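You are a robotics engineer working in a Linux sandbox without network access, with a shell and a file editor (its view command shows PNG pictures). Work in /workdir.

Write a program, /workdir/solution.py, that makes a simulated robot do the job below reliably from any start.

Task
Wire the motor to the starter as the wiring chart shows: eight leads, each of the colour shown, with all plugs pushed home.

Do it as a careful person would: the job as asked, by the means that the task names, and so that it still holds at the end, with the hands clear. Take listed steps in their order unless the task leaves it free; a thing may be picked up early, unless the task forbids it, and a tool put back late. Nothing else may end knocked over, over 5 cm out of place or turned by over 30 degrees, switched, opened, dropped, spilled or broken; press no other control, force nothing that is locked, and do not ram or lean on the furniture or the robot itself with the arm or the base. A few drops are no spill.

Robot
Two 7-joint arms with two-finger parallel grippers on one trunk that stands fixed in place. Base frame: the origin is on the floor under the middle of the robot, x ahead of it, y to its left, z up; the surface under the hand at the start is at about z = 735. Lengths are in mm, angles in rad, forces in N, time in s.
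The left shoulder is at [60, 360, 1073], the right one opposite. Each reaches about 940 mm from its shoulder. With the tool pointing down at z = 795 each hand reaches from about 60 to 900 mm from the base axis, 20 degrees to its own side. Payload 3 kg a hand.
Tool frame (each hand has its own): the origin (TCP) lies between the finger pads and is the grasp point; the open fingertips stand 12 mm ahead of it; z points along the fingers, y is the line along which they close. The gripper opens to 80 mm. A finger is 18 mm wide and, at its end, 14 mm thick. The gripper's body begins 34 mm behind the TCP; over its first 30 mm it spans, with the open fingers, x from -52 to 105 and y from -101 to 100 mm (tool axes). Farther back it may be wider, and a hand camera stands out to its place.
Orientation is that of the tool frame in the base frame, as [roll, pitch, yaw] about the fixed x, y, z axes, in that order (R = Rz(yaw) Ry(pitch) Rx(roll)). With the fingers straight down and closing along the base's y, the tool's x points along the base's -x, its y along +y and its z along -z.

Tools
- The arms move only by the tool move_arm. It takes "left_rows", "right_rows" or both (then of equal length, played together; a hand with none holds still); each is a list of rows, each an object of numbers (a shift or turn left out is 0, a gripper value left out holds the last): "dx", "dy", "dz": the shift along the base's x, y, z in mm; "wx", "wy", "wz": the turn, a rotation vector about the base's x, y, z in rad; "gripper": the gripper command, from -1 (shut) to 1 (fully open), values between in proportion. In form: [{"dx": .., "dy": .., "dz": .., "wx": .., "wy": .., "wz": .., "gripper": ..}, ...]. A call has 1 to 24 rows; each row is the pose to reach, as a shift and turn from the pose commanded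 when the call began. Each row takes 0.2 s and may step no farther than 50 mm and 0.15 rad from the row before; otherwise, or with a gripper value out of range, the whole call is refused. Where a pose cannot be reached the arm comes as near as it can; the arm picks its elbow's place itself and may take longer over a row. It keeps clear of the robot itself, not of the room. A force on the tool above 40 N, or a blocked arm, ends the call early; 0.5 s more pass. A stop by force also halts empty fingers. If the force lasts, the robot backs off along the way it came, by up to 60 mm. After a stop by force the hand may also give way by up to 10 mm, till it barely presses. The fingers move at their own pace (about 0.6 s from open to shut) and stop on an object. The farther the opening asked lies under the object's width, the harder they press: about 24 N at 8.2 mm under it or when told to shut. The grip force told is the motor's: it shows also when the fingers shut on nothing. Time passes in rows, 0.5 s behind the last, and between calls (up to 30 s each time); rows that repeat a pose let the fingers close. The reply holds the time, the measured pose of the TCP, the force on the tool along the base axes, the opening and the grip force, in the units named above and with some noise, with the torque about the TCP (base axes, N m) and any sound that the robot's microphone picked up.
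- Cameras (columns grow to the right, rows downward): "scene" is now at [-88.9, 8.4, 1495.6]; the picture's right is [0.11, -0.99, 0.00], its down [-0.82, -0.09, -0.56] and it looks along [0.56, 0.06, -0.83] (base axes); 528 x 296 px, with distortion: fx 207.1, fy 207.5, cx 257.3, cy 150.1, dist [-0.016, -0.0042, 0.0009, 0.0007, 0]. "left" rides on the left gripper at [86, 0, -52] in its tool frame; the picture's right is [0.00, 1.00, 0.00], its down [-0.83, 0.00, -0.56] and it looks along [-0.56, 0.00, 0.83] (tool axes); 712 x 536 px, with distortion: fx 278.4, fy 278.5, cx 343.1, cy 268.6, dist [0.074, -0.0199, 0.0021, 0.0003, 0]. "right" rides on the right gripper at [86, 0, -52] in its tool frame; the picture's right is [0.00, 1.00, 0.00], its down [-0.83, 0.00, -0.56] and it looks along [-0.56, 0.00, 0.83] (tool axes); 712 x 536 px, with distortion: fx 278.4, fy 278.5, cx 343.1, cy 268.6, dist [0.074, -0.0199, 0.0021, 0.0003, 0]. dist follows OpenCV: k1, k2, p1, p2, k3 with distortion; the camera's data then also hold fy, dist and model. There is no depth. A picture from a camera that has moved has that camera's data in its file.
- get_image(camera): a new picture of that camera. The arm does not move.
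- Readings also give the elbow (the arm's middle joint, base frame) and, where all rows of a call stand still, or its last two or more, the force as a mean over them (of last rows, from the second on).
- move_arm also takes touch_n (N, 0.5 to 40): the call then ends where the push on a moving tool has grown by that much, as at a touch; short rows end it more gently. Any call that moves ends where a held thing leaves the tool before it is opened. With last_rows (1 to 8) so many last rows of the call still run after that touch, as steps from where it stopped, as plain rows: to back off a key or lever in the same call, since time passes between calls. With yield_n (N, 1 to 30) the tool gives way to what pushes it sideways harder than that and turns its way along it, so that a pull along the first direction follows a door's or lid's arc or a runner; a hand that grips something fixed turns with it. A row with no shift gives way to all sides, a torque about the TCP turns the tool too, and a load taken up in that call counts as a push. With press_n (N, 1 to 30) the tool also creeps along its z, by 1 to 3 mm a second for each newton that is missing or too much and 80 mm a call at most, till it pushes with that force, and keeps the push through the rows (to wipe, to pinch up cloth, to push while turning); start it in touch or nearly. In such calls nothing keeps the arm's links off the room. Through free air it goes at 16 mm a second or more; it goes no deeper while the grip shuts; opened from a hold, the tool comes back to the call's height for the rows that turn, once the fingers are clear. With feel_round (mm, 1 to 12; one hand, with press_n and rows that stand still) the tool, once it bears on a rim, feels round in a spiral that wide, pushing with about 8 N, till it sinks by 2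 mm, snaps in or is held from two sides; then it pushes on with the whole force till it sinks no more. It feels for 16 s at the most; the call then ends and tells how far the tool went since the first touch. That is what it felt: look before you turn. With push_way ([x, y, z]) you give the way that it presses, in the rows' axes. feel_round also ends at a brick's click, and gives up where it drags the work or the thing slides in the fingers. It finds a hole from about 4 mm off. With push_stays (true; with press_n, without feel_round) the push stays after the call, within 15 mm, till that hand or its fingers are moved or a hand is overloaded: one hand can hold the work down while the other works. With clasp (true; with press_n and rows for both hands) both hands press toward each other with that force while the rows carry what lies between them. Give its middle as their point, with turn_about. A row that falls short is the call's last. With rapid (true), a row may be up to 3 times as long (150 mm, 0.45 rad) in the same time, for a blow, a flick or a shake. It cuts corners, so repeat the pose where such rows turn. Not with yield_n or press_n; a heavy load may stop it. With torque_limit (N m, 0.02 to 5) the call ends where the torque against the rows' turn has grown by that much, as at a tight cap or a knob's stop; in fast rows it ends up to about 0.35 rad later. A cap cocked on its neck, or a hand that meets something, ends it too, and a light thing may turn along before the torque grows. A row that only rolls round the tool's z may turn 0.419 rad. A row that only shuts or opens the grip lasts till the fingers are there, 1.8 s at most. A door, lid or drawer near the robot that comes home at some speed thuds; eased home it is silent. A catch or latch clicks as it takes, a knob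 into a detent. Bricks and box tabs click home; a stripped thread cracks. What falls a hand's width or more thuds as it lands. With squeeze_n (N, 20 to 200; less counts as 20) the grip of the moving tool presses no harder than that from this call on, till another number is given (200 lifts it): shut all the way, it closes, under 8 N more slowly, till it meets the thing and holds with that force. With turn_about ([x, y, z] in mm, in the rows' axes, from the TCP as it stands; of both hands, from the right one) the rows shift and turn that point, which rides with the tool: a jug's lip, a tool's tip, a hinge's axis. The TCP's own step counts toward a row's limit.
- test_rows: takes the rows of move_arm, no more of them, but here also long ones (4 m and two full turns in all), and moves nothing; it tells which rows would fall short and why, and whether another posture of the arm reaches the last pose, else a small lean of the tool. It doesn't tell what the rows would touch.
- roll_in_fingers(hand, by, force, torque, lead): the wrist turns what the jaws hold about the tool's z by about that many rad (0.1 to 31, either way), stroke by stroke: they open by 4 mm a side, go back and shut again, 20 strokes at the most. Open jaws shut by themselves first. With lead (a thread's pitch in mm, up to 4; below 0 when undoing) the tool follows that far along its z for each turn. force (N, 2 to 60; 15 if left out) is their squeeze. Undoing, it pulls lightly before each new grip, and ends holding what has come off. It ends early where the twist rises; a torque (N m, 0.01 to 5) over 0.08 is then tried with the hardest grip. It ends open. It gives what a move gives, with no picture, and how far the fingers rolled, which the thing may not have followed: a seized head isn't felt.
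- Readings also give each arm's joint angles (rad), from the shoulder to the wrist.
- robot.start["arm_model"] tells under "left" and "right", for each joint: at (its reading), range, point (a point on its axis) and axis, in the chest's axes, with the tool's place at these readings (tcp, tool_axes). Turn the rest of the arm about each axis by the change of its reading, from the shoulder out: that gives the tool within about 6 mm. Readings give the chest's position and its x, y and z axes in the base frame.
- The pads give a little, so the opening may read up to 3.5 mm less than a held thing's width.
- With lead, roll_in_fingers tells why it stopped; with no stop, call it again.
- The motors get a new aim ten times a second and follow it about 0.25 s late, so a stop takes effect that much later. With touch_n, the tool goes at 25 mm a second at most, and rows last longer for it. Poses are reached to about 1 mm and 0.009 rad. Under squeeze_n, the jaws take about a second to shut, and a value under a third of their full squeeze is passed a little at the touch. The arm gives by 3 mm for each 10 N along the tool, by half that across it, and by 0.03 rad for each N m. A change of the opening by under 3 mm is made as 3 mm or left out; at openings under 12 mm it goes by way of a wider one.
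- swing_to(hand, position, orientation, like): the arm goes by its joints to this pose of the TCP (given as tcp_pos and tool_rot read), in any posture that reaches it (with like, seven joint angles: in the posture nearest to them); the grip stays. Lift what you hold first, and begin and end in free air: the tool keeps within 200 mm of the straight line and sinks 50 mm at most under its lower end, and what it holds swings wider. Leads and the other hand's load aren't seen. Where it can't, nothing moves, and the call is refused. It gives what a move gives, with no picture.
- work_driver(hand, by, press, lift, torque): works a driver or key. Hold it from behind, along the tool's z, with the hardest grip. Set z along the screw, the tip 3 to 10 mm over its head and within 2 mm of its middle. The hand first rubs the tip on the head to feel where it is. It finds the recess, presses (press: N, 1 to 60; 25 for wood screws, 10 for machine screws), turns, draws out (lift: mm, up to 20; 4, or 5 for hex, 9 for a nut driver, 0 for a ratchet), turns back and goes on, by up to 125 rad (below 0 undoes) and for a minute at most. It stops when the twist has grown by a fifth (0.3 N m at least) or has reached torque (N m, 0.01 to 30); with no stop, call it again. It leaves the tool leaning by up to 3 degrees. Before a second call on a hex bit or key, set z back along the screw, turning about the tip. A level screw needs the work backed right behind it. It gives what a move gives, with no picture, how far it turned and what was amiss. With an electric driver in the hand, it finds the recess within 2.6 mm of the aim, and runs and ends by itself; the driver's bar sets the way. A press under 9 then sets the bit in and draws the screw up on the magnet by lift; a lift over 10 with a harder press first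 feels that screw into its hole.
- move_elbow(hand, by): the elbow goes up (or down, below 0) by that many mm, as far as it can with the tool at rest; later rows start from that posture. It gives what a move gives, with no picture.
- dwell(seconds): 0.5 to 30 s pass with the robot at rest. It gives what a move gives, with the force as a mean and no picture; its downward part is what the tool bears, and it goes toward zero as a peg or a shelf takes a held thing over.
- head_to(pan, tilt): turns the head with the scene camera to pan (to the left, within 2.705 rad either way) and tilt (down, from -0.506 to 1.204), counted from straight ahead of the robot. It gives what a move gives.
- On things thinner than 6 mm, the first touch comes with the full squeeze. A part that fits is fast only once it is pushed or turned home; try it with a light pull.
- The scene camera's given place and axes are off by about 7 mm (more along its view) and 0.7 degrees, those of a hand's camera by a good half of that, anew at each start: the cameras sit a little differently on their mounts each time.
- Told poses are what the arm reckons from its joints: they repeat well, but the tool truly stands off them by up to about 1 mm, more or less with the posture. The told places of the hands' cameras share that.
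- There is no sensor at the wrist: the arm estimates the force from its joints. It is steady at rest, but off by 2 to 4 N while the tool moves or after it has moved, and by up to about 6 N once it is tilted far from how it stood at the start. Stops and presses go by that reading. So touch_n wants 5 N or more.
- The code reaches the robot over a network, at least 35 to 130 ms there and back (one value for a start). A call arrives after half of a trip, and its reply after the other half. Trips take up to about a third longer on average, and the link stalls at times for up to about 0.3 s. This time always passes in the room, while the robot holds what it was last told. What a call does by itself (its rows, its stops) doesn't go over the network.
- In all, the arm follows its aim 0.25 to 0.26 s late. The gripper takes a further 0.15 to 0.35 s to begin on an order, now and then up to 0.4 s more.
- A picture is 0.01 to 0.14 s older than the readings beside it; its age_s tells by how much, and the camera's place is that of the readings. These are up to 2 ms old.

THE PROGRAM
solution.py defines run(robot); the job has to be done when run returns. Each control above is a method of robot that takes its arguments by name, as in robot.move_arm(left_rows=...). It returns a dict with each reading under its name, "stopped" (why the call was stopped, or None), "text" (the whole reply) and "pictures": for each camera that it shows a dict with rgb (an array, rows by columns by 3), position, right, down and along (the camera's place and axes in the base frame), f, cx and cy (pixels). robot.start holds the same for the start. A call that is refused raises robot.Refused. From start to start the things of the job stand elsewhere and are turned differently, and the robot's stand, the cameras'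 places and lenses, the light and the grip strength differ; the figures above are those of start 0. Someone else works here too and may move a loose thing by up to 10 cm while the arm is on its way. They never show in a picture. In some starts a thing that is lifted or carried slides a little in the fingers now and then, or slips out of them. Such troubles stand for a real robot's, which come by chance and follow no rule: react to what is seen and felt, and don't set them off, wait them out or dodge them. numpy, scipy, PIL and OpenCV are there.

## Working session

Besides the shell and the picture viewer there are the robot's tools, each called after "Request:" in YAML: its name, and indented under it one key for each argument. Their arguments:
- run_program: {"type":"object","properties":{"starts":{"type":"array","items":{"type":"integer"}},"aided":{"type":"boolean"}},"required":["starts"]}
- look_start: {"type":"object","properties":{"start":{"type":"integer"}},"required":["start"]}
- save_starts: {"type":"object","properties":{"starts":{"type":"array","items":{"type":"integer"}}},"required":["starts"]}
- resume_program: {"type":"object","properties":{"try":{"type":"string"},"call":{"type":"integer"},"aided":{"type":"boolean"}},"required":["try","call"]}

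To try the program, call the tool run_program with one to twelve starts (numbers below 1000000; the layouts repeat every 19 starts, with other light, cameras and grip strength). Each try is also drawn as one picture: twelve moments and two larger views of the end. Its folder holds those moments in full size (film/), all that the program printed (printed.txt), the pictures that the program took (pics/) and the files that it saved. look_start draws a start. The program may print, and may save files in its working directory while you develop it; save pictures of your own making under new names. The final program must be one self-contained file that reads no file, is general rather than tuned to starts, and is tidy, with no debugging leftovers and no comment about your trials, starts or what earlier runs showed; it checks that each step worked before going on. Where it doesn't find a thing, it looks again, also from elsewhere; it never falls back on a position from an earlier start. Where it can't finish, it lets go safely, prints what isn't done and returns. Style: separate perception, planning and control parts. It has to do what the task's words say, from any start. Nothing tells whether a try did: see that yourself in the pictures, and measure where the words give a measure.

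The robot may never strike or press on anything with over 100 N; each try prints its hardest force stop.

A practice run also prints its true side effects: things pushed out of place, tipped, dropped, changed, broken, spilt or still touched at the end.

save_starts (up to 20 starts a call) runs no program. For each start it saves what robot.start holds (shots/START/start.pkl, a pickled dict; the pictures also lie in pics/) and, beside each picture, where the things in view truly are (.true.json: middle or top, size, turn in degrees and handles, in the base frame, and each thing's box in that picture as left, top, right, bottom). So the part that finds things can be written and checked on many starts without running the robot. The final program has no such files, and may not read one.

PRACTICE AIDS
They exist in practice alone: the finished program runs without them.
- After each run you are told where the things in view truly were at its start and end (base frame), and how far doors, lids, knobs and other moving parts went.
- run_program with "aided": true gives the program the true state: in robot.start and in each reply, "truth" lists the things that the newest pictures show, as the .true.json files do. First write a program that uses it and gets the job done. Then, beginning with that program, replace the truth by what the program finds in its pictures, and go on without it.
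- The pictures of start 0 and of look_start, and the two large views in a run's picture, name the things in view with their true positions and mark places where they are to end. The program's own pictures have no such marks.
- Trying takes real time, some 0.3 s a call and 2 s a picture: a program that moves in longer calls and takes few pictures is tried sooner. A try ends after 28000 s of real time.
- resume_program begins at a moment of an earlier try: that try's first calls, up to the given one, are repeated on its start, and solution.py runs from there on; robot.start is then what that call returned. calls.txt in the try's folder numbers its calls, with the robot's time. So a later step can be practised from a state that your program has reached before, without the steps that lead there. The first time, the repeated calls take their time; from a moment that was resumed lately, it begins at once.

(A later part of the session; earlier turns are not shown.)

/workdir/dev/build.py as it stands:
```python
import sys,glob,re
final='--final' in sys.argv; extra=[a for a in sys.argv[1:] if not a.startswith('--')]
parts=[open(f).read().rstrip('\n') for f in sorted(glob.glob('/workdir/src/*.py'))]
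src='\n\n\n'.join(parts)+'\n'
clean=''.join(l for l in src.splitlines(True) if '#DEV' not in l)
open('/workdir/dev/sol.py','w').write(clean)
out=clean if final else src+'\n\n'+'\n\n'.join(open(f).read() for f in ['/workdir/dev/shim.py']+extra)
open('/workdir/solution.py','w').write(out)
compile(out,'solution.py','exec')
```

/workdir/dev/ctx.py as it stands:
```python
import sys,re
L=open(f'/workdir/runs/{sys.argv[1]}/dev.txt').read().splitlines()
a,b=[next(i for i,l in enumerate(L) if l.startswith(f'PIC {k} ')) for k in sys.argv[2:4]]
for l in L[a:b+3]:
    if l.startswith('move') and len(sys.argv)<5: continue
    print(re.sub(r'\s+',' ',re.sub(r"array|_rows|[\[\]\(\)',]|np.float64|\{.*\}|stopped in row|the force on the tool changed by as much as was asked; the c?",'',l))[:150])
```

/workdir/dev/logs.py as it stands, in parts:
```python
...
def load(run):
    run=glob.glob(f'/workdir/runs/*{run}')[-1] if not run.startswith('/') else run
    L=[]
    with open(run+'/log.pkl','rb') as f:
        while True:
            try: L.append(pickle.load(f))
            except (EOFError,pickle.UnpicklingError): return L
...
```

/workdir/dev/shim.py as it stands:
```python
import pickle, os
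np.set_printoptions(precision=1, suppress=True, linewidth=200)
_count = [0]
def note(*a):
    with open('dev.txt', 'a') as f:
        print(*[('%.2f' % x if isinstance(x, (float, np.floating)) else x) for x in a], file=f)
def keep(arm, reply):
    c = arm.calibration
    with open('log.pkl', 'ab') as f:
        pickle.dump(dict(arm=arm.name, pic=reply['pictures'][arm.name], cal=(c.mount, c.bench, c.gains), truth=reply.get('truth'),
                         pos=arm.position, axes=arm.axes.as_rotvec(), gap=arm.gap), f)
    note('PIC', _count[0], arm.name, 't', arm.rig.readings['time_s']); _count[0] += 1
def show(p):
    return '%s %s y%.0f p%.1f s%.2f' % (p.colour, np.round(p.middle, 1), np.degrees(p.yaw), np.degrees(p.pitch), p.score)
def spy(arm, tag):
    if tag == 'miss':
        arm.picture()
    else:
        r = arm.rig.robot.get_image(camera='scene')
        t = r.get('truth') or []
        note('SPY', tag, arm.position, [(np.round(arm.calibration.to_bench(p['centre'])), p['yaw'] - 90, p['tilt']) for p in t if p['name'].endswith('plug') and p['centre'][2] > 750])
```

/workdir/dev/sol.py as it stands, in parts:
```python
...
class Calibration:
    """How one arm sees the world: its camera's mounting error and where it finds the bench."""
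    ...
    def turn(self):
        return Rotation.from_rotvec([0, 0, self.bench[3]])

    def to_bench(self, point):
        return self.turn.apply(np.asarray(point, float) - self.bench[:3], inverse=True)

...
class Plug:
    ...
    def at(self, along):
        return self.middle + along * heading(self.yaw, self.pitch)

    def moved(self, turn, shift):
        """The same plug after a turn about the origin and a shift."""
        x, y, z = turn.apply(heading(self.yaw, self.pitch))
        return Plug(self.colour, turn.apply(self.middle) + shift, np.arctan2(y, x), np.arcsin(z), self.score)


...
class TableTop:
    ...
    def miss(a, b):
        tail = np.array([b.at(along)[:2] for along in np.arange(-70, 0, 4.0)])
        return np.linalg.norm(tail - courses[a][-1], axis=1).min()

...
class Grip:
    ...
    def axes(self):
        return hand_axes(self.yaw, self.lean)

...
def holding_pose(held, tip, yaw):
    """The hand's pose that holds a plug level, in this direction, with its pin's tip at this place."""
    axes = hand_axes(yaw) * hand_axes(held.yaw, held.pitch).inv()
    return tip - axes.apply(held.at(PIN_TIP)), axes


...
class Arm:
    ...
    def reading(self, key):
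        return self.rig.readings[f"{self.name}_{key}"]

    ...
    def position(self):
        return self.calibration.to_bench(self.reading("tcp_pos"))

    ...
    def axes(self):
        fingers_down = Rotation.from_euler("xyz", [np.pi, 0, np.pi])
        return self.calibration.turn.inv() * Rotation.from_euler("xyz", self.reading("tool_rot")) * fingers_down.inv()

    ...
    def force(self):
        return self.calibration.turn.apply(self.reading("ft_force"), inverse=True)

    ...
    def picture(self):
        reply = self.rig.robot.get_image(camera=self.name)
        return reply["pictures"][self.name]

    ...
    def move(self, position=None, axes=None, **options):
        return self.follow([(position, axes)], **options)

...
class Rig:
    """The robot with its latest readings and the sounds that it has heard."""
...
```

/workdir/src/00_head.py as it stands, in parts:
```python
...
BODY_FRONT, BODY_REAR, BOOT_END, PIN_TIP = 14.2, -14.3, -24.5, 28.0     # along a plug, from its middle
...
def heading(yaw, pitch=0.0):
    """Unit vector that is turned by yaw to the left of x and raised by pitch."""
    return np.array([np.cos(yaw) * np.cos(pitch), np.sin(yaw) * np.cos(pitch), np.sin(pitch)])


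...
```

```bash
cd /workdir && python3 dev/ctx.py 015_start10 150 156 m | cut -c1-140; grep -n "" runs/015_start10/calls.txt | sed -n '1,3p'; awk 'NR>1' runs/015_start10/calls.txt | grep -n " 8[23][0-9]\.[0-9]" | head -30
```

```text
PIC 150 left t 803.30
move left -121.7 375.5 75.2 0 804.50
PIC 151 left t 804.50
close green -98.9 396.9 6. y-25 p0.0 s0.66 crowd 0.00 back 3.00 lean 0.00
move left -101.5 396.6 33.4 0 806.10
move left -101.2 398.8 33.4 0 807.00
move left -101.4 398.4 13.5 0 808.40
move left -101.4 398.3 13.6 0 810.00
shut 10.50 36.90
move left -101.6 398.5 44.2 0 811.10
move left -40.1 473.5 449.4 0 815.00
move left -139.9 12.8 450.4 0 819.00
move left -80.3 -201.9 138.9 0 823.10
move left -30.2 -200.6 112.8 0 824.50
PIC 152 left t 824.50
box 8 1.8 1.4 -0.87
held green 2.9 0. -7.6 y0 p0.1 s0.66 | firm green 1.6 -0.4 -7.9 y0 p1.7 s0.64
move left -33.8 -199.8 41.2 0 826.50
move left -33.8 -199.7 42.3 0 827.30
move left -29.3 -200.2 41.3 4 left hand: 0 828.80
probe -0.66 -1.6 -2. 0.2 4.4 -0.5 -0.6
PIC 153 left t 828.80
move left -22.6 -199.8 40.8 3 left hand: it sank and bears again or is held from two sides; the comm 0 834.10
feel 5.82 11.1 -0.1 -1.1
move left -22. -200.1 41.1 4 left hand: 0 835.60
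push 11.98 -0.9 -1.8 1.9 
move left -22. -200.2 41.1 0 836.50
push 3.00 -11.4 0.3 4.8 
move left -22. -200.2 41.1 0 837.30
push 3.00 -21.4 2.9 7.2 
move left -21.9 -200.3 41.2 0 838.20
push 3.00 -28.6 5. 9. 
move left -22. -200.2 41.2 0 840.00
move left -13. -199. 71. 0 841.30
move left -13.4 -200. 114.7 0 842.40
move left -34.1 -200.2 115. 0 843.90
PIC 154 left t 843.90
box 8 2. 1.2 -0.86
seated 14 green -19.9 -200.5 34.1 y-1 p0.2 s0.61 out 6.51
move left -45.1 -199.9 60.9 0 845.50
move left -44.6 -200.4 41.1 0 847.00
move left -45. -200.2 40.9 0 848.60
move left -44.7 -200.9 40.8 5 left hand: 0 850.20
push 12.51 -3.5 0.6 1.2 
move left -44.4 -201.3 40.6 0 851.10
push 3.00 -12.9 1.6 3.9 
move left -44.2 -201.5 40.5 0 851.90
push 3.00 -20.7 1.7 4. 
move left -44.2 -201.8 39.8 0 852.80
push 3.00 -27.2 4.1 4.4 
move left -44.3 -201.3 40.5 0 855.10
move left -35. -200.3 71.1 0 856.30
move left -35.2 -200. 115.3 0 857.40
move left -33.7 -201.2 114.5 0 858.40
PIC 155 left t 858.40
box 8 2.1 1.1 -0.84
seated 14 green -19.2 -200.6 34.1 y-1 p0.2 s0.60 out 6.00
move left -44.4 -200.2 61. 0 859.90
move left -44.3 -200. 41.2 0 861.40
move left -44.4 -200.3 40.9 0 863.00
move left -44.1 -200.3 40.8 5 left hand: 0 864.70
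push 12.00 -4.5 0.1 0.7 
move left -44. -200.3 40.7 0 865.80
push 3.00 -12.9 1.2 1. 
move left -43.6 -200.7 40.5 0 866.80
push 3.00 -22. 3.5 1.6 
move left -43.1 -200.9 40.1 0 867.90
push 3.00 -30.6 3.5 2.7 
move left -43.3 -200.4 40.5 0 870.70
move left -34.4 -199.9 72.1 0 872.00
move left -34.4 -199.8 113.9 0 873.00
move left -34. -200.7 115.3 0 874.10
PIC 156 left t 874.10
box 8 2.3 1. -0.82
seated 14 green -17.9 -200.4 34.1 y-1 p0.2 s0.61 out 4.94
1:1 1.4 s move_arm
2:2 4.7 s move_arm
3:3 6.9 s move_arm
532:533 823.1 s move_arm
533:534 824.5 s move_arm
534:535 824.7 s get_image
535:536 826.5 s move_arm
536:537 827.3 s move_arm
537:538 828.8 s move_arm
538:539 828.9 s get_image
539:540 834.1 s move_arm
540:541 835.6 s move_arm
541:542 836.5 s move_arm
542:543 837.3 s move_arm
543:544 838.2 s move_arm
```

```bash
cd /workdir && cat > dev/jam.py <<'E'
import sys,glob,re
for d in sorted(glob.glob(f'/workdir/runs/{sys.argv[1]}*'),key=lambda d:int(d.split('start')[1])):
    L=open(d+'/dev.txt').read().splitlines()
    cl=lambda s:re.sub(r'\s+',' ',re.sub(r"array|move |_rows|[\[\]\(\)',]|\{.*\}",'',s))[:130]
    idx=[i for i,l in enumerate(L) if l.startswith('held')]
    for i in idx:
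        j=next((k for k in range(i,len(L)) if L[k].startswith('seated') or L[k].startswith('STEP')),len(L)-1)
        seg=[cl(x) for x in L[i:j+1] if re.match('probe|feel|push|seated',x)]
        n=sum(s.startswith('push') for s in seg)
        if n>1 or not any('snap' in s for s in seg):
            arm=[x.split()[2] for x in L[:i] if x.startswith('PIC')][-1]
            print(d.split('start')[1],arm,cl(L[i]).split('|')[1],' | '.join(seg))
E
python3 dev/jam.py 015
```

```text
1 left  firm blue 1.6 -0.2 -7.2 y0 p1.8 s0.64 probe 2.79 -0.6 -0.4 -1.3 7.8 -0.1 -0.6 | feel 5.62 10.7 -0.4 -0.5 | push 12.18 0.2 1. -0.1  | push 3.00 -10.2 -0.8 2.8  | push 3.00 -20.9 -0.5 5.  | push 3.00 -27.6 -1.5 7.4  | seated 2 blue -18. 171.4 34.1 y0 p0.3 s0.62 out 4.88
1 left  firm blue 1.7 -0.2 -8.7 y0 p1.0 s0.62 probe 4.47 -2.4 -1.9 -2.6 9.5 -0.2 -0.6 | push 13.33 -23.5 -0.4 2.3  | push 3.00 -24.5 -1. 2.2  | push 3.00 -24.2 -1.2 1.7  | push 3.00 -0.9 0.1 -1.7  | push 3.00 -11.7 -1. -1.3  | push 3.00 -21.6 -1.3 1.1  | push 3.00 -27.7 -3.3 2.5  | seated 4 blue -11.2 109.2 34.1 y2 p0.3 s0.62 out 1.97
3 right  firm green 3.3 1.4 -8. y-0 p0.0 s0.68 probe 0.07 -1.4 -0. 1.5 5.1 -0.3 -0.  | feel 8.35 13.4 0.4 -1.1 | push 9.45 -0.4 -1.6 -1.2  | push 3.00 -8.8 -3.3 2.1  | push 3.00 -18.1 -3.2 5.3  | push 3.00 -25.6 -3.4 7.  | seated 14 green -15.4 -201.4 34.1 y-0 p0.3 s0.62 out 1.30
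3 right  firm white 2.6 2.6 -7.8 y-0 p-2.7 s0.50 probe 0.01 -0.4 0.5 0.4 5. -0.2 -0.8 | feel 3.22 8.4 0.8 -6.3 | push 14.58 -4.3 -1. 1.4  | push 3.00 -12.1 -0.6 2.2  | push 3.00 -18.9 0.3 3.9  | push 3.00 -23.9 -0.5 5.1  | push 3.00 -27.4 0.4 1.5  | seated 15 white -23.8 -231.7 33.9 y0 p-0.2 s0.38 out 9.96
5 left  firm yellow 3.8 0.1 -12. y-0 p-0.1 s0.75 probe 4.13 -5.1 2.3 1.3 9.1 0.1 -0.6 | push 13.67 -0.5 -1.4 4.  | push 3.00 1.6 -0.1 0.5  | push 3.00 1.8 0.7 -0.2  | push 3.00 -7.9 2.7 1.7  | push 3.00 -19.2 7.2 4.5  | push 3.00 -24. 9.7 1.2  | push 3.00 -0.1 0.3 2.5  | seated 12 yellow -16.6 -141.2 34. y-1 p0.2 s0.61 out 5.22
6 right  firm white 3.5 0.9 -7.4 y-0 p-0.4 s0.85 probe 2.28 -0.3 -1.6 0.5 7.2 0.4 -0.1 | feel 8.32 13.3 0.4 0.5 | push 9.48 -22. -1.8 4.8  | push 3.00 -15.7 -1.3 4. heard: snap | seated 15 white -15.1 -231.4 34. y-0 p-0.0 s0.94 out 0.37
8 right  firm white 2.9 0.3 -7.1 y-0 p1.1 s0.70 probe 1.72 -5.2 -0.5 0.5 6.7 0.2 0.7 | feel 8.87 13.9 0.1 2.4 | push 8.93 -25.9 10.6 -4.9  | seated 15 white -20.2 -232.1 34. y-0 p0.1 s0.92 out 6.00
10 left  firm yellow 3.7 -0.2 -8. y0 p-0.7 s0.66 probe 1.51 -1.9 -0.5 1.9 6.5 0.2 -0.1 | feel 7.72 12.7 0.6 1.  | push 10.08 -11.4 1.4 -6.4  | push 3.00 -13.4 2.6 2.1 heard: snap | seated 9 yellow -11.9 -51.3 34. y-1 p-0.0 s0.57 out -0.31
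10 left  firm blue 3.4 -0.2 -7.3 y0 p0.5 s0.57 probe 2.85 -3.4 -0.3 1.5 7.9 0.4 0.5 | feel 8.91 14.1 0.2 1.8 | push 8.89 -2.5 -0.4 2.4  | push 3.00 -12.1 0.9 3.9  | push 3.00 -20.3 0.5 7.1  | push 3.00 -16.8 1.8 3.5 heard: snap | seated 4 blue -13.7 111.5 34.1 y0 p0.1 s0.64 out 0.06
10 left  firm white 3.8 -0.3 -10.9 y-0 p0.3 s0.85 probe 2.21 -1.9 -0.8 1.8 7.2 0.5 0.3 | feel 8.46 13.6 0.3 1.6 | push 9.34 -20.7 1.4 7.2  | push 3.00 -18.2 -0.2 2.8  | push 3.00 -16.3 -2.3 0.4 heard: snap | seated 7 white -9.8 20.2 34. y1 p-0.0 s0.94 out 0.32
10 left  firm green 1.6 -0.4 -7.9 y0 p1.7 s0.64 probe -0.66 -1.6 -2. 0.2 4.4 -0.5 -0.6 | feel 5.82 11.1 -0.1 -1.1 | push 11.98 -0.9 -1.8 1.9  | push 3.00 -11.4 0.3 4.8  | push 3.00 -21.4 2.9 7.2  | push 3.00 -28.6 5. 9.  | seated 14 green -19.9 -200.5 34.1 y-1 p0.2 s0.61 out 6.51
```

```bash
cd /workdir && cat > dev/mkexp.py <<'E'
"""usage: mkexp.py RUN body.py : builds an experiment with the calibration of an earlier run embedded"""
import sys,pickle,subprocess
import numpy as np
cal={}
with open(f'/workdir/runs/{sys.argv[1]}/log.pkl','rb') as f:
    try:
        while True:
            r=pickle.load(f); cal[r['arm']]=[np.asarray(c).tolist() for c in r['cal']]
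    except EOFError: pass
src=f'''
CAL={cal!r}
def make_rig(robot):
    rig=Rig(robot)
    for a in rig.arms: a.calibration=Calibration(*map(np.array,CAL[a.name]))
    return rig
def truth_near(arm, p):
    r=arm.rig.robot.get_image(camera=arm.name)
    keep(arm,r)
    t=[q for q in (r.get('truth') or []) if q['name'].endswith('plug')]
    if not t: return None
    q=min(t,key=lambda q:np.linalg.norm(arm.calibration.to_bench(q['centre'])-p))
    return arm.calibration.to_bench(q['centre']).round(1), q.get('yaw'), q.get('tilt')
def st(tag,arm):
    print(tag, arm.position.round(1), 'F', arm.force.round(1), 'M', np.round(arm.reading('moment'),2).tolist(), 'ypr', np.degrees(arm.axes.as_euler('ZYX')).round(1), 'gap', arm.gap, arm.rig.sounds, (arm.rig.readings.get('stopped') or '')[:150])
'''+open(sys.argv[2]).read()
open('/workdir/tmp/_exp.py','w').write(src)
subprocess.run(['python3','/workdir/dev/build.py','/workdir/tmp/_exp.py'])
E
cat > tmp/e1.py <<'E'
def run(robot):
    rig=make_rig(robot); h=rig.left
    way=heading(np.radians(-0.87))
    st('start',h); print(truth_near(h,h.position))
    p0,ax=h.position,h.axes
    h.move(p0+10.5*way,ax,step=3.5,touch_n=8); st('probe',h)
    h.move(rest=2, press_n=10, feel_round=6, push_way=h.calibration.turn.apply(way).tolist()); st('feel',h); print(truth_near(h,h.position))
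    for s in (12,3,3):
        h.move(h.position+s*way,step=3,touch_n=24); st('push',h)
    print(truth_near(h,h.position))
    for d in ([0,0,-1],[0,0,-1],[0,0,1],[0,0,1],[0,0,1],[0,0,1],[0,0,-2],[0,1,0],[0,1,0],[0,-2,0],[0,-1,0],[0,-1,0],[0,2,0]):
        h.move(h.position+d,step=3); st(str(d),h)
        if 'snap' in rig.sounds: break
    print(truth_near(h,h.position))
E
python3 dev/mkexp.py 015_start10 tmp/e1.py && echo ok
```

```text
ok
```

Request:
resume_program:
  try: "015_start10"
  call: 537
  aided: true

```text
start 10: the program ran to its end; ended at 851 s after 22 calls; force stops 0; side effects: sd green lead6 b is still touched; picture: runs/016_start10/film.png
truly, at the start (base frame, mm): red patch lead middle [356.0, 400.0, 738.0]; red plug middle [482.0, 393.0, 741.0], turned 71.0 degrees; red plug middle [433.0, 305.0, 741.0], turned 58.0 degrees; yellow patch lead middle [334.0, -214.0, 737.0]; yellow plug middle [453.0, -224.0, 741.0], turned 68.0 degrees; yellow plug middle [425.0, -290.0, 741.0], turned 68.0 degrees; blue patch lead middle [413.0, 310.0, 738.0]; blue plug middle [527.0, 347.0, 741.0], turned 91.0 degrees; blue plug middle [527.0, 275.0, 741.0], turned 90.0 degrees; yellow patch lead middle [382.0, 195.0, 738.0]; yellow plug middle [494.0, 237.0, 741.0], turned 93.0 degrees; yellow plug middle [498.0, 165.0, 741.0], turned 93.0 degrees; blue patch lead middle [346.0, -68.0, 738.0]; blue plug middle [435.0, 14.0, 741.0], turned 115.0 degrees; blue plug middle [463.0, -52.0, 741.0], turned 117.0 degrees; red patch lead middle [397.0, -115.0, 738.0]
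truly, at the end (base frame, mm): red patch lead middle [468.0, 245.0, 752.0]; yellow patch lead middle [334.0, -214.0, 737.0]; yellow plug middle [453.0, -224.0, 741.0], turned 68.0 degrees; yellow plug middle [425.0, -290.0, 741.0], turned 68.0 degrees; blue patch lead middle [469.0, 185.0, 749.0]; blue plug middle [562.0, 59.0, 769.0], turned 89.0 degrees; yellow patch lead middle [469.0, 214.0, 750.0]; blue patch lead middle [477.0, 110.0, 753.0]; blue plug middle [560.0, -31.0, 769.0], turned 89.0 degrees; red patch lead middle [458.0, 125.0, 751.0]; red plug middle [561.0, 29.0, 769.0], turned 89.0 degrees; green patch lead middle [405.0, 4.0, 742.0]; green plug middle [553.0, -61.0, 767.0], turned 88.0 degrees; white patch lead middle [470.0, 36.0, 750.0]; white plug middle [559.0, -91.0, 769.0], turned 89.0 degrees; star-delta starter middle [608.0, -67.0, 773.0], turned -91.0 degrees
, 89.0, 90)
probe [ -28.8 -200.3   41. ] F [-2.4 -0.1  0.3] M [0.42, -0.07, -0.04] ypr [-0.8  2.   0.2] gap 10.5  stopped in row 4 (left hand): the force on the tool changed by as much as was asked; the commanded pose now lies on the row's line, as far along as th
feel [ -23.3 -199.9   40.4] F [-1.8 -1.3  0.7] M [-0.02, -0.24, -0.05] ypr [-0.8  2.4  0.1] gap 10.5  stopped in row 3 (left hand): it sank and bears again, or is held from two sides; the commanded pose is now the measured one
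(array([ -11.3, -170.3,   33.8]), 89.0, 90)
push [ -22.8 -200.    40.5] F [-1.1 -1.   0.5] M [0.14, -0.16, -0.03] ypr [-0.8  2.5  0.2] gap 10.5  stopped in row 4 (left hand): the force on the tool changed by as much as was asked; the commanded pose now lies on the row's line, as far along as th
push [ -22.8 -200.    40.5] F [-11.1   1.4   3.2] M [0.16, -0.19, 0.03] ypr [-0.8  2.6  0.2] gap 10.5  
push [ -22.8 -200.    40.6] F [-21.    4.1   5.4] M [0.18, -0.19, 0.09] ypr [-0.8  2.8  0.3] gap 10.5  
(array([ -11.3, -170.3,   33.8]), 89.0, 90)
[0, 0, -1] [ -22.7 -200.2   40.9] F [-21.7   4.6   7.3] M [0.18, -0.2, 0.1] ypr [-0.8  2.8  0.3] gap 10.5  
[0, 0, -1] [ -22.7 -200.3   40.9] F [-22.5   5.1   9.3] M [0.2, -0.22, 0.1] ypr [-0.8  2.7  0.3] gap 10.5  
[0, 0, 1] [ -22.7 -200.3   40.9] F [-22.    4.7   7.6] M [0.19, -0.23, 0.1] ypr [-0.8  2.7  0.3] gap 10.5  
[0, 0, 1] [ -22.7 -200.3   40.9] F [-21.1   4.2   5.5] M [0.18, -0.19, 0.11] ypr [-0.8  2.8  0.3] gap 10.5  
[0, 0, 1] [ -22.7 -200.3   40.9] F [-20.3   3.6   3.4] M [0.18, -0.15, 0.1] ypr [-0.8  2.9  0.3] gap 10.5  
[0, 0, 1] [ -22.7 -200.3   41. ] F [-19.1   3.    1.2] M [0.16, -0.11, 0.08] ypr [-0.8  3.   0.4] gap 10.5  
[0, 0, -2] [ -22.7 -200.3   40.9] F [-20.7   4.1   5. ] M [0.18, -0.14, 0.09] ypr [-0.8  2.9  0.3] gap 10.5  
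[0, 1, 0] [ -22.7 -200.2   40.9] F [-18.8   1.6   4.6] M [0.16, -0.15, 0.06] ypr [-0.8  2.9  0.2] gap 10.5  
[0, 1, 0] [ -22.6 -200.2   40.9] F [-19.7  -0.6   4.5] M [0.14, -0.16, 0.04] ypr [-1.   2.9  0.1] gap 10.5  
[0, -2, 0] [ -22.6 -200.2   40.9] F [-20.6   3.7   5.1] M [0.2, -0.16, 0.07] ypr [-0.9  2.9  0.3] gap 10.5  
[0, -1, 0] [ -22.6 -200.3   40.9] F [-22.7   6.2   5.9] M [0.21, -0.18, 0.09] ypr [-0.7  2.9  0.4] gap 10.5  
[0, -1, 0] [ -22.6 -200.4   40.9] F [-21.7   8.5   5.8] M [0.22, -0.17, 0.13] ypr [-0.6  2.9  0.5] gap 10.5  
[0, 2, 0] [ -22.6 -200.4   40.9] F [-21.    4.    5.4] M [0.17, -0.15, 0.16] ypr [-0.7  2.9  0.3] gap 10.5  
(array([ -11.3, -170.3,   33.8]), 89.0, 90)
```

```bash
cd /workdir && cat > tmp/an1.py <<'E'
import sys,glob,re,numpy as np
np.set_printoptions(precision=2,suppress=True,linewidth=200)
rows=[]
num=lambda s:[float(x) for x in re.findall(r'-?\d+\.?\d*',s)]
for d in sorted(glob.glob(f'/workdir/runs/{sys.argv[1]}*'),key=lambda d:int(d.split('start')[1])):
    L=open(d+'/dev.txt').read().splitlines()
    for i,l in enumerate(L):
        if l.startswith('held'):
            a,b=l.split('|'); a=num(a); b=num(b)
            seg=L[i:i+12]
            pr=num(next(x for x in seg if x.startswith('probe')))
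            fe=next((num(x) for x in seg if x.startswith('feel')),None)
            arm=[x.split()[2] for x in L[:i] if x.startswith('PIC')][-1]
            rows.append(dict(s=int(d.split('start')[1]),arm=arm,col=l.split()[1],a=np.array(a),b=np.array(b),pr=pr,fe=fe))
tip=lambda v:np.array([v[0]+28,v[1]+28*np.radians(v[3]),v[2]+28*np.radians(v[4])])
D=np.array([tip(r['b'])-tip(r['a']) for r in rows]); miss=np.array([r['fe'] is not None for r in rows])
dp=np.array([r['b'][4]-r['a'][4] for r in rows]); dz=np.array([r['b'][2]-r['a'][2] for r in rows])
print(len(rows),miss.mean(),'tip diff mean',D.mean(0),'sd',D.std(0),'dp',dp.mean(),dp.std(),'dz',dz.mean(),dz.std())
for name,v,edges in (('tipz',D[:,2],[-9,-.6,-.3,0,.3,.6,.9,9]),('dp',dp,[-9,-1,0,.5,1,1.5,2,9]),('tipy',D[:,1],[-9,-.6,-.3,0,.3,.6,9])):
    for lo,hi in zip(edges,edges[1:]):
        m=(v>=lo)&(v<hi); F=np.array([r['fe'][2:4] for r,k in zip(rows,m) if k and r['fe']]).reshape(-1,2)
        print(name,lo,hi,m.sum(),'miss %.2f'%(miss[m].mean() if m.any() else 0),'feel move',np.median(F,axis=0) if len(F) else '')
for s in sorted({r['s'] for r in rows}):
  for arm in('left','right'):
    m=np.array([r['s']==s and r['arm']==arm for r in rows])
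    if m.any():
        F=np.array([r['fe'][2:4] for r,k in zip(rows,m) if k and r['fe']]).reshape(-1,2)
        print(s,arm,m.sum(),'miss',miss[m].sum(),'D',np.median(D[m],0),'dp %.1f'%np.median(dp[m]),'feel',np.median(F,axis=0) if len(F) else '')
E
python3 tmp/an1.py 015
```

```text
191 0.27225130890052357 tip diff mean [-0.03  0.32  0.09] sd [0.48 0.64 0.44] dp 0.0732984293193717 0.5372697217151535 dz 0.05340314136125657 0.30575019710015083
tipz -9 -0.6 7 miss 0.14 feel move [0.8 2.6]
tipz -0.6 -0.3 20 miss 0.25 feel move [0.3 0.7]
tipz -0.3 0 48 miss 0.17 feel move [0.7 0.3]
tipz 0 0.3 66 miss 0.26 feel move [0.4 0.7]
tipz 0.3 0.6 32 miss 0.41 feel move [0.  0.8]
tipz 0.6 0.9 13 miss 0.38 feel move [0.4 0.7]
tipz 0.9 9 5 miss 0.60 feel move [-0.4  0.6]
dp -9 -1 5 miss 0.20 feel move [0.3 0.7]
dp -1 0 75 miss 0.24 feel move [0.35 0.95]
dp 0 0.5 72 miss 0.21 feel move [0.4 0.5]
dp 0.5 1 30 miss 0.40 feel move [0.1  0.75]
dp 1 1.5 6 miss 0.67 feel move [0.25 0.7 ]
dp 1.5 2 2 miss 1.00 feel move [-0.25 -0.8 ]
dp 2 9 1 miss 0.00 feel move 
tipy -9 -0.6 9 miss 0.11 feel move [0.1 1.4]
tipy -0.6 -0.3 14 miss 0.43 feel move [-0.05  0.3 ]
tipy -0.3 0 37 miss 0.30 feel move [0.2 1. ]
tipy 0 0.3 31 miss 0.23 feel move [0.  0.8]
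tipy 0.3 0.6 34 miss 0.24 feel move [0.55 0.65]
tipy 0.6 9 66 miss 0.29 feel move [0.4 0.6]
0 left 12 miss 0 D [-0.2  0.7 -0.1] dp -0.1 feel 
0 right 4 miss 2 D [0.25 0.85 0.08] dp -0.1 feel [0.6 1. ]
1 left 13 miss 5 D [ 0.   -0.2   0.45] dp 0.3 feel [0.  0.8]
1 right 3 miss 0 D [0.1  0.6  0.25] dp 0.4 feel 
2 left 7 miss 2 D [-0.1 -0.2 -0.1] dp 0.0 feel [0.8  2.25]
2 right 10 miss 3 D [-0.05  1.6   0.59] dp 0.4 feel [-0.2  0.6]
3 left 11 miss 3 D [ 0.   -0.7   0.05] dp -0.1 feel [0.  0.3]
3 right 6 miss 3 D [0.1  1.51 0.28] dp 0.1 feel [ 0.8 -1.1]
4 left 13 miss 3 D [0.1 0.2 0.1] dp 0.0 feel [0.5 0.7]
4 right 3 miss 1 D [0.3  0.3  0.25] dp 0.2 feel [0.5 0.1]
5 left 10 miss 3 D [ 0.15 -0.05  0.1 ] dp -0.1 feel [0.3 0.8]
5 right 6 miss 0 D [-0.4  -0.05  0.1 ] dp 0.1 feel 
6 left 8 miss 1 D [0.1  0.3  0.27] dp 0.0 feel [0.6 0.6]
6 right 8 miss 4 D [-0.4   0.7   0.02] dp 0.3 feel [0.3  0.35]
7 left 9 miss 1 D [-0.2  0.8  0.2] dp 0.3 feel [0.4 1. ]
7 right 7 miss 3 D [0.1  0.4  0.05] dp -0.1 feel [0.7 1.5]
8 left 11 miss 3 D [ 0.   0.6 -0.2] dp -0.4 feel [0.4 0.7]
8 right 3 miss 1 D [0.   0.3  0.29] dp 0.6 feel [0.1 2.4]
9 left 9 miss 0 D [ 0.1   0.4  -0.15] dp -0.2 feel 
9 right 8 miss 3 D [-0.15  0.1  -0.1 ] dp 0.0 feel [-0.2  0.5]
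10 left 14 miss 5 D [ 0.1  -0.15 -0.07] dp -0.1 feel [0.2 1. ]
10 right 2 miss 1 D [ 0.25  1.16 -0.  ] dp 0.1 feel [0.8 3.4]
12 left 9 miss 3 D [-0.1  -0.6  -0.05] dp -0.1 feel [0.1 1.4]
12 right 5 miss 2 D [0.  0.8 0.2] dp 0.5 feel [0.2 0.1]
```

```bash
cd /workdir && cat > tmp/e1.py <<'E'
def run(robot):
    rig=make_rig(robot); h=rig.left
    way=heading(np.radians(-0.87))
    held=Plug('green',np.array([2.9,-0.2,-7.6]),0.0,0.0)
    def tip(): return held.moved(h.axes,h.position).at(PIN_TIP)
    st('start',h); print(tip())
    p0,ax=h.position,h.axes
    h.move(p0+10.5*way,ax,step=3.5,touch_n=8); st('probe',h); print(tip())
    h.move(rest=2, press_n=10, feel_round=6, push_way=h.calibration.turn.apply(way).tolist()); st('feel',h); print(tip())
    for s in (12,3,3):
        h.move(h.position+s*way,step=3,touch_n=24); st('push',h)
    print(tip())
    h.move(h.position-5*way); st('relax',h); print(tip())
    t=tip()
    pos,axes=holding_pose(held,t,np.radians(-0.87))
    h.move(pos,axes); st('level',h); print(tip())
    for s in (9,3,3,3):
        h.move(h.position+s*way,step=3,touch_n=24); st('push',h); print(tip())
        if 'snap' in rig.sounds: break
    h.picture()
E
python3 dev/mkexp.py 015_start10 tmp/e1.py && echo ok; python3 - <<'E'
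import numpy as np
# hole of socket 14 for the box pose in that run
m=np.array([0,-127.,34]); from scipy.spatial.transform import Rotation as R
print(m+[1.8,1.4,0]+R.from_rotvec([0,0,np.radians(-.87)]).apply(np.array([0,-202.,34])-m))
E
```

```text
ok
[   0.66121642 -200.59135398   34.        ]
```

Request:
resume_program:
  try: "015_start10"
  call: 537
  aided: true

```text
start 10: the program ran to its end; ended at 846 s after 12 calls; force stops 0; side effects: sd green lead6 b is still touched; picture: runs/017_start10/film.png
truly, at the start (base frame, mm): red patch lead middle [356.0, 400.0, 738.0]; red plug middle [482.0, 393.0, 741.0], turned 71.0 degrees; red plug middle [433.0, 305.0, 741.0], turned 58.0 degrees; yellow patch lead middle [334.0, -214.0, 737.0]; yellow plug middle [453.0, -224.0, 741.0], turned 68.0 degrees; yellow plug middle [425.0, -290.0, 741.0], turned 68.0 degrees; blue patch lead middle [413.0, 310.0, 738.0]; blue plug middle [527.0, 347.0, 741.0], turned 91.0 degrees; blue plug middle [527.0, 275.0, 741.0], turned 90.0 degrees; yellow patch lead middle [382.0, 195.0, 738.0]; yellow plug middle [494.0, 237.0, 741.0], turned 93.0 degrees; yellow plug middle [498.0, 165.0, 741.0], turned 93.0 degrees; blue patch lead middle [346.0, -68.0, 738.0]; blue plug middle [435.0, 14.0, 741.0], turned 115.0 degrees; blue plug middle [463.0, -52.0, 741.0], turned 117.0 degrees; red patch lead middle [397.0, -115.0, 738.0]
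truly, at the end (base frame, mm): red patch lead middle [468.0, 245.0, 752.0]; yellow patch lead middle [334.0, -214.0, 737.0]; yellow plug middle [453.0, -224.0, 741.0], turned 68.0 degrees; yellow plug middle [425.0, -290.0, 741.0], turned 68.0 degrees; blue patch lead middle [469.0, 185.0, 749.0]; blue plug middle [562.0, 59.0, 769.0], turned 89.0 degrees; yellow patch lead middle [469.0, 214.0, 750.0]; blue patch lead middle [477.0, 110.0, 753.0]; blue plug middle [560.0, -31.0, 769.0], turned 89.0 degrees; red patch lead middle [458.0, 125.0, 751.0]; red plug middle [561.0, 29.0, 769.0], turned 89.0 degrees; green patch lead middle [405.0, 4.0, 741.0]; green plug middle [553.0, -61.0, 766.0], turned 88.0 degrees; white patch lead middle [470.0, 36.0, 750.0]; white plug middle [559.0, -91.0, 769.0], turned 89.0 degrees; star-delta starter middle [608.0, -67.0, 773.0], turned -91.0 degrees
start [ -33.7 -199.8   42.3] F [-0.1  0.2  2. ] M [-0.05, -0.18, -0.11] ypr [-0.7  1.7  0.1] gap 10.5  
[  -3.1 -200.3   33.8]
probe [ -29.1 -200.2   41.6] F [-1.6 -2.   0.2] M [0.63, -0.23, 0.06] ypr [-0.7  1.9  0.2] gap 10.5  stopped in row 4 (left hand): the force on the tool changed by as much as was asked; the commanded pose now lies on the row's line, as far along as th
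[   1.5 -200.7   33. ]
feel [ -22.8 -199.5   41. ] F [-2.1 -0.8  2.1] M [0.21, -0.17, -0.03] ypr [-0.9  3.1 -0.3] gap 10.5  stopped in row 3 (left hand): it sank and bears again, or is held from two sides; the commanded pose is now the measured one
[   7.6 -200.2   31.8]
push [ -22.4 -199.7   41.1] F [-0.7 -0.3  1.5] M [-0.01, -0.04, 0.0] ypr [-0.9  3.4 -0.4] gap 10.5  stopped in row 4 (left hand): the force on the tool changed by as much as was asked; the commanded pose now lies on the row's line, as far along as th
push [ -22.4 -199.8   41.1] F [-10.9   2.2   4.7] M [0.1, 0.02, 0.03] ypr [-0.8  3.3 -0.1] gap 10.5  
push [ -22.4 -199.8   41.2] F [-20.4   3.9   6.8] M [0.13, 0.02, 0.07] ypr [-0.8  3.5  0. ] gap 10.5  
[   7.9 -200.4   31.8]
relax [ -22.4 -199.7   41. ] F [-3.4 -0.7  2.1] M [0.11, 0.09, -0.02] ypr [-0.9  3.2 -0.2] gap 10.5  
[   8.  -200.4   31.7]
level [ -23.  -200.    39.8] F [-4.3 -0.6  1.4] M [0.22, -0.01, -0.14] ypr [-0.9  0.1 -0.3] gap 10.5  
[   7.8 -200.7   32.2]
push [ -23.  -200.    39.9] F [-4.5  0.8  2.4] M [0.24, -0.18, -0.15] ypr [-0.8  0.2  0.1] gap 10.5  stopped in row 3 (left hand): the force on the tool changed by as much as was asked; the commanded pose now lies on the row's line, as far along as th
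[   7.8 -200.6   32.3]
push [ -23. -200.   40.] F [-13.4   3.    4.5] M [0.24, -0.2, -0.12] ypr [-0.9  0.2  0.1] gap 10.5  
[   7.8 -200.6   32.4]
push [ -22.9 -200.    40. ] F [-23.2   5.4   6.6] M [0.29, -0.18, -0.08] ypr [-0.9  0.4  0.1] gap 10.5  
[   7.9 -200.6   32.2]
push [ -22.9 -200.    40.1] F [-33.3   7.9   8.8] M [0.28, -0.2, -0.06] ypr [-0.9  0.5  0.1] gap 10.5  
[   7.9 -200.6   32.3]
```

```bash
cd /workdir && cut -c1-150 runs/017_start10/printed.txt
```

```text
start [ -33.7 -199.8   42.3] F [-0.1  0.2  2. ] M [-0.05, -0.18, -0.11] ypr [-0.7  1.7  0.1] gap 10.5  
[  -3.1 -200.3   33.8]
probe [ -29.1 -200.2   41.6] F [-1.6 -2.   0.2] M [0.63, -0.23, 0.06] ypr [-0.7  1.9  0.2] gap 10.5  stopped in row 4 (left hand): the force on the to
[   1.5 -200.7   33. ]
feel [ -22.8 -199.5   41. ] F [-2.1 -0.8  2.1] M [0.21, -0.17, -0.03] ypr [-0.9  3.1 -0.3] gap 10.5  stopped in row 3 (left hand): it sank and bears a
[   7.6 -200.2   31.8]
push [ -22.4 -199.7   41.1] F [-0.7 -0.3  1.5] M [-0.01, -0.04, 0.0] ypr [-0.9  3.4 -0.4] gap 10.5  stopped in row 4 (left hand): the force on the too
push [ -22.4 -199.8   41.1] F [-10.9   2.2   4.7] M [0.1, 0.02, 0.03] ypr [-0.8  3.3 -0.1] gap 10.5  
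push [ -22.4 -199.8   41.2] F [-20.4   3.9   6.8] M [0.13, 0.02, 0.07] ypr [-0.8  3.5  0. ] gap 10.5  
[   7.9 -200.4   31.8]
relax [ -22.4 -199.7   41. ] F [-3.4 -0.7  2.1] M [0.11, 0.09, -0.02] ypr [-0.9  3.2 -0.2] gap 10.5  
[   8.  -200.4   31.7]
level [ -23.  -200.    39.8] F [-4.3 -0.6  1.4] M [0.22, -0.01, -0.14] ypr [-0.9  0.1 -0.3] gap 10.5  
[   7.8 -200.7   32.2]
push [ -23.  -200.    39.9] F [-4.5  0.8  2.4] M [0.24, -0.18, -0.15] ypr [-0.8  0.2  0.1] gap 10.5  stopped in row 3 (left hand): the force on the to
[   7.8 -200.6   32.3]
push [ -23. -200.   40.] F [-13.4   3.    4.5] M [0.24, -0.2, -0.12] ypr [-0.9  0.2  0.1] gap 10.5  
[   7.8 -200.6   32.4]
push [ -22.9 -200.    40. ] F [-23.2   5.4   6.6] M [0.29, -0.18, -0.08] ypr [-0.9  0.4  0.1] gap 10.5  
[   7.9 -200.6   32.2]
push [ -22.9 -200.    40.1] F [-33.3   7.9   8.8] M [0.28, -0.2, -0.06] ypr [-0.9  0.5  0.1] gap 10.5  
[   7.9 -200.6   32.3]
```

```bash
cd /workdir && python3 - <<'E'
import pickle,cv2,numpy as np
r=pickle.load(open('runs/017_start10/log.pkl','rb'))
for q in r['truth']:
    if 'green' in q['name'] or 'starter' in q['name'] or 'white' in q['name']: print(q)
im=r['pic']['rgb'][:,:,::-1]
cv2.imwrite('tmp/s0.png',cv2.resize(im[200:480,200:490],None,fx=3,fy=3,interpolation=cv2.INTER_CUBIC))
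E
```

```text
{'name': 'green patch lead', 'centre': [405.0, 4.0, 741.0], 'corners': [[351.0, 4.0, 737.0], [390.0, -54.0, 738.0], [528.0, -60.0, 763.0], [387.0, 148.0, 741.0]], 'top_z': 763.0}
{'name': 'green plug', 'centre': [553.0, -61.0, 766.0], 'size': [12.0, 12.0, 53.0], 'yaw': 88.0, 'tilt': 96, 'foot_top_z': [756.0, 776.0]}
{'name': 'white patch lead', 'centre': [470.0, 36.0, 750.0], 'corners': [[470.0, 123.0, 752.0], [493.0, -73.0, 752.0], [534.0, -90.0, 769.0], [538.0, 160.0, 770.0]], 'top_z': 770.0}
{'name': 'white plug', 'centre': [559.0, -91.0, 769.0], 'size': [12.0, 12.0, 53.0], 'yaw': 89.0, 'tilt': 90, 'foot_top_z': [763.0, 775.0]}
{'name': 'star-delta starter', 'centre': [608.0, -67.0, 773.0], 'size': [409.0, 72.0, 76.0], 'yaw': -91.0, 'tilt': 0, 'foot_top_z': [735.0, 811.0]}
```

View /workdir/tmp/s0.png

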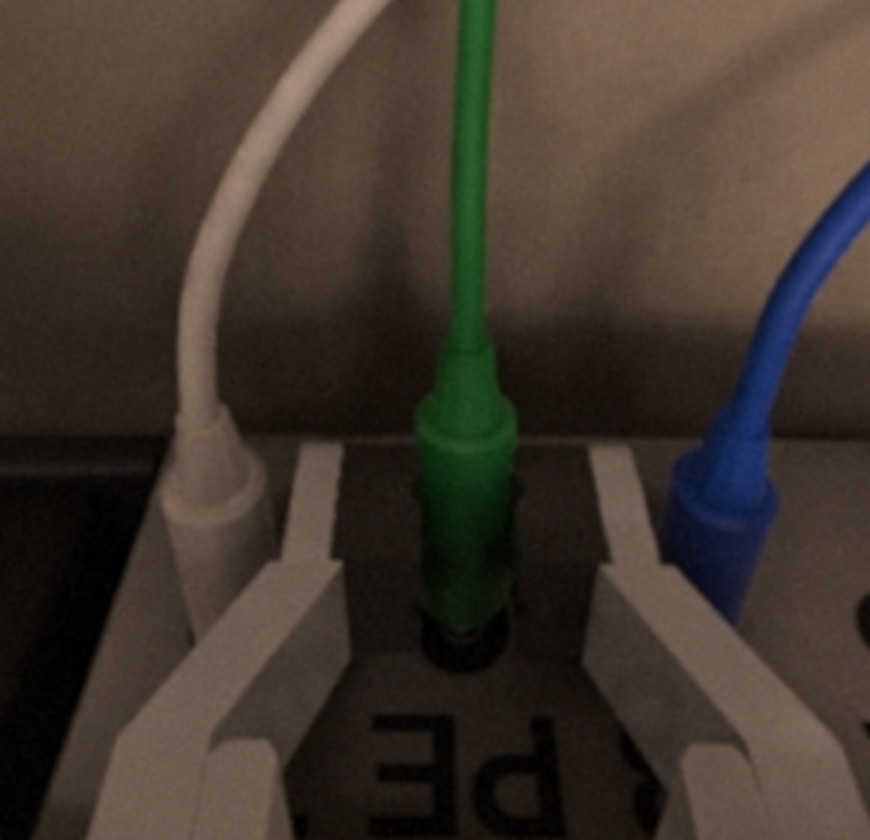

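```bash
cd /workdir && cat > tmp/an2.py <<'E'
import sys,glob,re,pickle,numpy as np
sys.path.insert(0,'dev')
import sol; from sol import *
np.set_printoptions(precision=1,suppress=True,linewidth=200)
num=lambda s:[float(x) for x in re.findall(r'-?\d+\.?\d*',s)]
out=[]
for d in sorted(glob.glob(f'/workdir/runs/{sys.argv[1]}*'),key=lambda d:int(d.split('start')[1])):
    L=open(d+'/dev.txt').read().splitlines()
    want={}
    for i,l in enumerate(L):
        if l.startswith('held'):
            pic=int([x.split()[1] for x in L[:i] if x.startswith('PIC')][-1])
            a,b=l.split('|'); seg=L[i:i+12]
            want[pic]=(l.split()[1],num(a),num(b),any(x.startswith('feel') for x in seg))
    with open(d+'/log.pkl','rb') as f:
        k=0
        try:
            while True:
                r=pickle.load(f)
                if k in want:
                    col,a,b,miss=want[k]; cal=Calibration(*r['cal'])
                    t=[q for q in r['truth'] if q['name']==col+' plug' and q['centre'][2]>790]
                    r.update(col=col,a=a,b=b,miss=miss,t=t[0] if t else None,run=d.split('/')[-1],k=k); r.pop('truth'); out.append(r)
                k+=1
        except EOFError: pass
pickle.dump(out,open('tmp/held.pkl','wb'))
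print(len(out),sum(r['t'] is not None for r in out))
for r in out:
    if r['t'] and (abs(r['t']['tilt']-90)>1 or abs(r['b'][4])>1): print(r['run'],r['k'],r['col'],r['a'],r['b'],r['miss'],r['t']['tilt'],np.degrees(Rotation.from_rotvec(r['axes']).as_euler('ZYX')))
import collections
print(collections.Counter(r['t']['tilt'] for r in out if r['t']))
E
python3 tmp/an2.py 015
```

```text
191 121
015_start0 69 red [2.7, 0.0, -8.0, 0.0, -3.4, 0.71] [2.9, 0.8, -7.9, 0.0, -4.1, 0.69] False 90 [-0.1 -3.8 -0.2]
015_start0 85 yellow [3.6, 0.0, -7.7, 0.0, -3.4, 0.64] [3.4, 0.7, -7.8, -0.0, -3.9, 0.72] False 88 [-0.1 -3.5  0. ]
015_start0 166 blue [3.2, 0.0, -7.9, 0.0, -0.2, 0.72] [3.2, 0.9, -7.7, 0.0, -0.5, 0.65] True 86 [-0.9  0.1 -0.3]
015_start1 68 blue [3.1, 0.0, -7.7, 0.0, 0.1, 0.66] [3.6, -0.4, -7.2, 0.0, -0.0, 0.63] True 87 [-0.1 -0.1 -0.2]
015_start1 77 blue [2.9, 0.0, -7.2, 0.0, -0.1, 0.72] [1.6, -0.2, -7.2, 0.0, 1.8, 0.64] True 96 [0.5 0.1 0.3]
015_start1 103 red [2.7, 0.0, -7.9, 0.0, -0.2, 0.67] [3.4, -0.2, -7.5, 0.0, -0.7, 0.6] True 87 [-0.  -0.2  0. ]
015_start1 171 yellow [2.6, 0.0, -7.7, 0.0, -3.9, 0.62] [2.0, -0.2, -7.5, -0.0, -3.0, 0.72] False 94 [ 0.8 -3.7  0.3]
015_start1 196 blue [2.9, 0.0, -8.3, 0.0, -0.0, 0.74] [1.7, -0.2, -8.7, 0.0, 1.0, 0.62] False 95 [ 0.7  0.  -0.2]
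015_start2 40 blue [2.4, 0.0, -8.3, 0.0, -7.9, 0.69] [2.1, -0.2, -8.2, -0.0, -7.6, 0.45] False 91 [-0.  -7.8 -0. ]
015_start2 57 yellow [3.1, 0.0, -8.1, 0.0, 0.0, 0.63] [3.7, -0.1, -8.0, -0.0, -1.4, 0.67] False 86 [ 0.1 -0.1  0.1]
015_start2 129 yellow [3.0, 0.0, -7.7, 0.0, -0.0, 0.64] [0.1, 0.1, -9.9, 0.0, 0.5, 0.67] True 99 [ 0.3 -0.2  0.4]
015_start3 72 blue [4.2, 0.0, -7.5, 0.0, -4.2, 0.74] [4.2, -0.6, -7.5, -0.0, -4.5, 0.53] True 89 [-0.3 -4.2  0.2]
015_start4 80 blue [3.0, 0.0, -7.0, 0.0, -0.4, 0.66] [3.0, 0.2, -6.6, 0.0, -0.4, 0.51] True 85 [-0.  -0.4 -0.1]
015_start4 105 red [3.2, 0.0, -8.2, 0.0, -17.4, 0.67] [2.2, 0.3, -8.5, 0.0, -17.1, 0.57] False 91 [  0.2 -17.2   0.1]
015_start4 187 yellow [3.9, 0.0, -8.0, 0.0, -3.9, 0.61] [4.1, -0.1, -7.9, 0.0, -4.0, 0.7] False 90 [ 0.8 -3.8 -0.1]
015_start5 145 red [1.7, 0.0, -8.9, 0.0, -8.0, 0.74] [1.6, -0.3, -8.8, -0.0, -7.4, 0.71] False 93 [ 0.1 -7.9  0.1]
015_start5 161 blue [2.6, 0.0, -7.7, 0.0, -3.5, 0.74] [2.3, -0.0, -7.6, 0.0, -3.4, 0.71] False 89 [-1.5 -3.4 -0.2]
015_start5 193 yellow [2.7, 0.0, -8.4, 0.0, -3.5, 0.61] [2.5, 0.1, -8.1, -0.0, -3.2, 0.71] False 89 [-1.6 -3.4 -0. ]
015_start6 75 blue [3.7, 0.0, -6.8, 0.0, -4.2, 0.77] [3.9, 0.0, -6.6, 0.0, -4.6, 0.58] False 89 [-0.1 -4.2  0.2]
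015_start7 89 blue [2.0, 0.0, -7.2, 0.0, -3.5, 0.75] [1.8, 1.2, -6.8, -0.0, -3.1, 0.57] False 91 [-0.1 -3.6 -0.1]
015_start7 226 blue [3.3, 0.0, -10.4, 0.0, -6.6, 0.73] [3.8, 0.8, -10.0, -0.0, -7.3, 0.62] True 86 [ 0.4 -6.3 -0.2]
015_start8 82 blue [2.1, 0.0, -9.4, 0.0, -8.2, 0.71] [1.9, 0.6, -9.5, 0.0, -8.0, 0.61] False 90 [ 0.2 -8.  -0.2]
015_start8 114 yellow [3.1, 0.0, -7.0, 0.0, -0.3, 0.63] [3.9, 0.3, -6.8, -0.0, -1.8, 0.67] True 85 [ 0.1 -0.2  0.1]
015_start8 143 yellow [3.4, 0.0, -8.4, 0.0, -4.8, 0.65] [3.1, 0.7, -8.4, -0.0, -5.2, 0.72] False 88 [ 0.2 -4.5 -0.1]
015_start8 151 yellow [2.2, 0.0, -7.5, 0.0, -0.3, 0.66] [2.5, 0.6, -7.3, -0.0, -1.3, 0.68] False 86 [-0.8 -0.2  0.2]
015_start9 79 yellow [2.3, 0.0, -7.3, 0.0, 0.1, 0.68] [2.8, 0.3, -7.3, -0.0, -1.3, 0.72] False 86 [ 0.1 -0.1 -0. ]
015_start9 165 blue [2.9, 0.0, -8.2, 0.0, -3.2, 0.69] [2.7, 0.2, -8.3, -0.0, -3.2, 0.6] True 88 [-0.4 -3.2 -0.1]
015_start10 52 blue [1.1, 0.0, -8.5, 0.0, -8.1, 0.67] [1.1, -0.5, -8.6, 1.0, -8.5, 0.61] False 90 [-0.2 -8.1  0.2]
015_start10 68 yellow [3.4, 0.0, -7.9, 0.0, 0.2, 0.53] [3.7, -0.2, -8.0, 0.0, -0.7, 0.66] True 84 [ 0.   0.2 -0.1]
015_start10 85 red [4.3, 0.0, -7.6, 0.0, 0.1, 0.63] [5.0, -0.3, -7.7, 0.0, -1.2, 0.63] False 86 [-0.9  0.1  0.1]
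015_start10 110 blue [2.9, 0.0, -7.6, 0.0, -2.8, 0.74] [2.8, 1.6, -7.7, 0.0, -2.6, 0.66] True 93 [-1.5 -2.8 -0.3]
015_start10 192 yellow [2.8, 0.0, -7.6, 0.0, -4.2, 0.63] [2.9, -0.1, -7.7, 0.0, -4.9, 0.65] False 88 [ 1.8 -4.4 -0. ]
015_start12 74 blue [2.8, 0.0, -7.4, 0.0, -0.3, 0.65] [2.8, -0.6, -7.2, 1.0, -0.3, 0.56] False 88 [ 0.2  0.  -0.1]
015_start12 90 yellow [3.2, 0.0, -7.3, 0.0, -3.8, 0.63] [2.9, -0.7, -7.5, -0.0, -4.5, 0.7] True 88 [ 0.4 -3.8  0.2]
015_start12 122 red [3.1, 0.0, -8.3, 0.0, -5.3, 0.75] [2.9, 0.3, -8.1, -0.0, -4.7, 0.62] False 90 [-0.1 -5.4 -0.1]
015_start12 136 blue [2.9, 0.0, -7.8, 0.0, -4.4, 0.65] [2.8, -0.5, -7.6, -0.0, -4.1, 0.69] True 91 [ 0.1 -4.5  0.1]
015_start12 145 blue [3.0, 0.0, -7.4, 0.0, -4.0, 0.71] [2.8, -0.6, -7.3, -0.0, -4.3, 0.6] True 89 [ 0.6 -4.2 -0.3]
015_start12 171 red [2.5, 0.0, -8.6, 0.0, -8.2, 0.7] [2.9, -0.8, -8.2, -0.0, -8.3, 0.64] False 90 [ 0.1 -8.1 -0.3]
Counter({90: 75, 91: 15, 89: 8, 88: 6, 86: 6, 87: 2, 85: 2, 93: 2, 96: 1, 94: 1, 95: 1, 99: 1, 84: 1})
```

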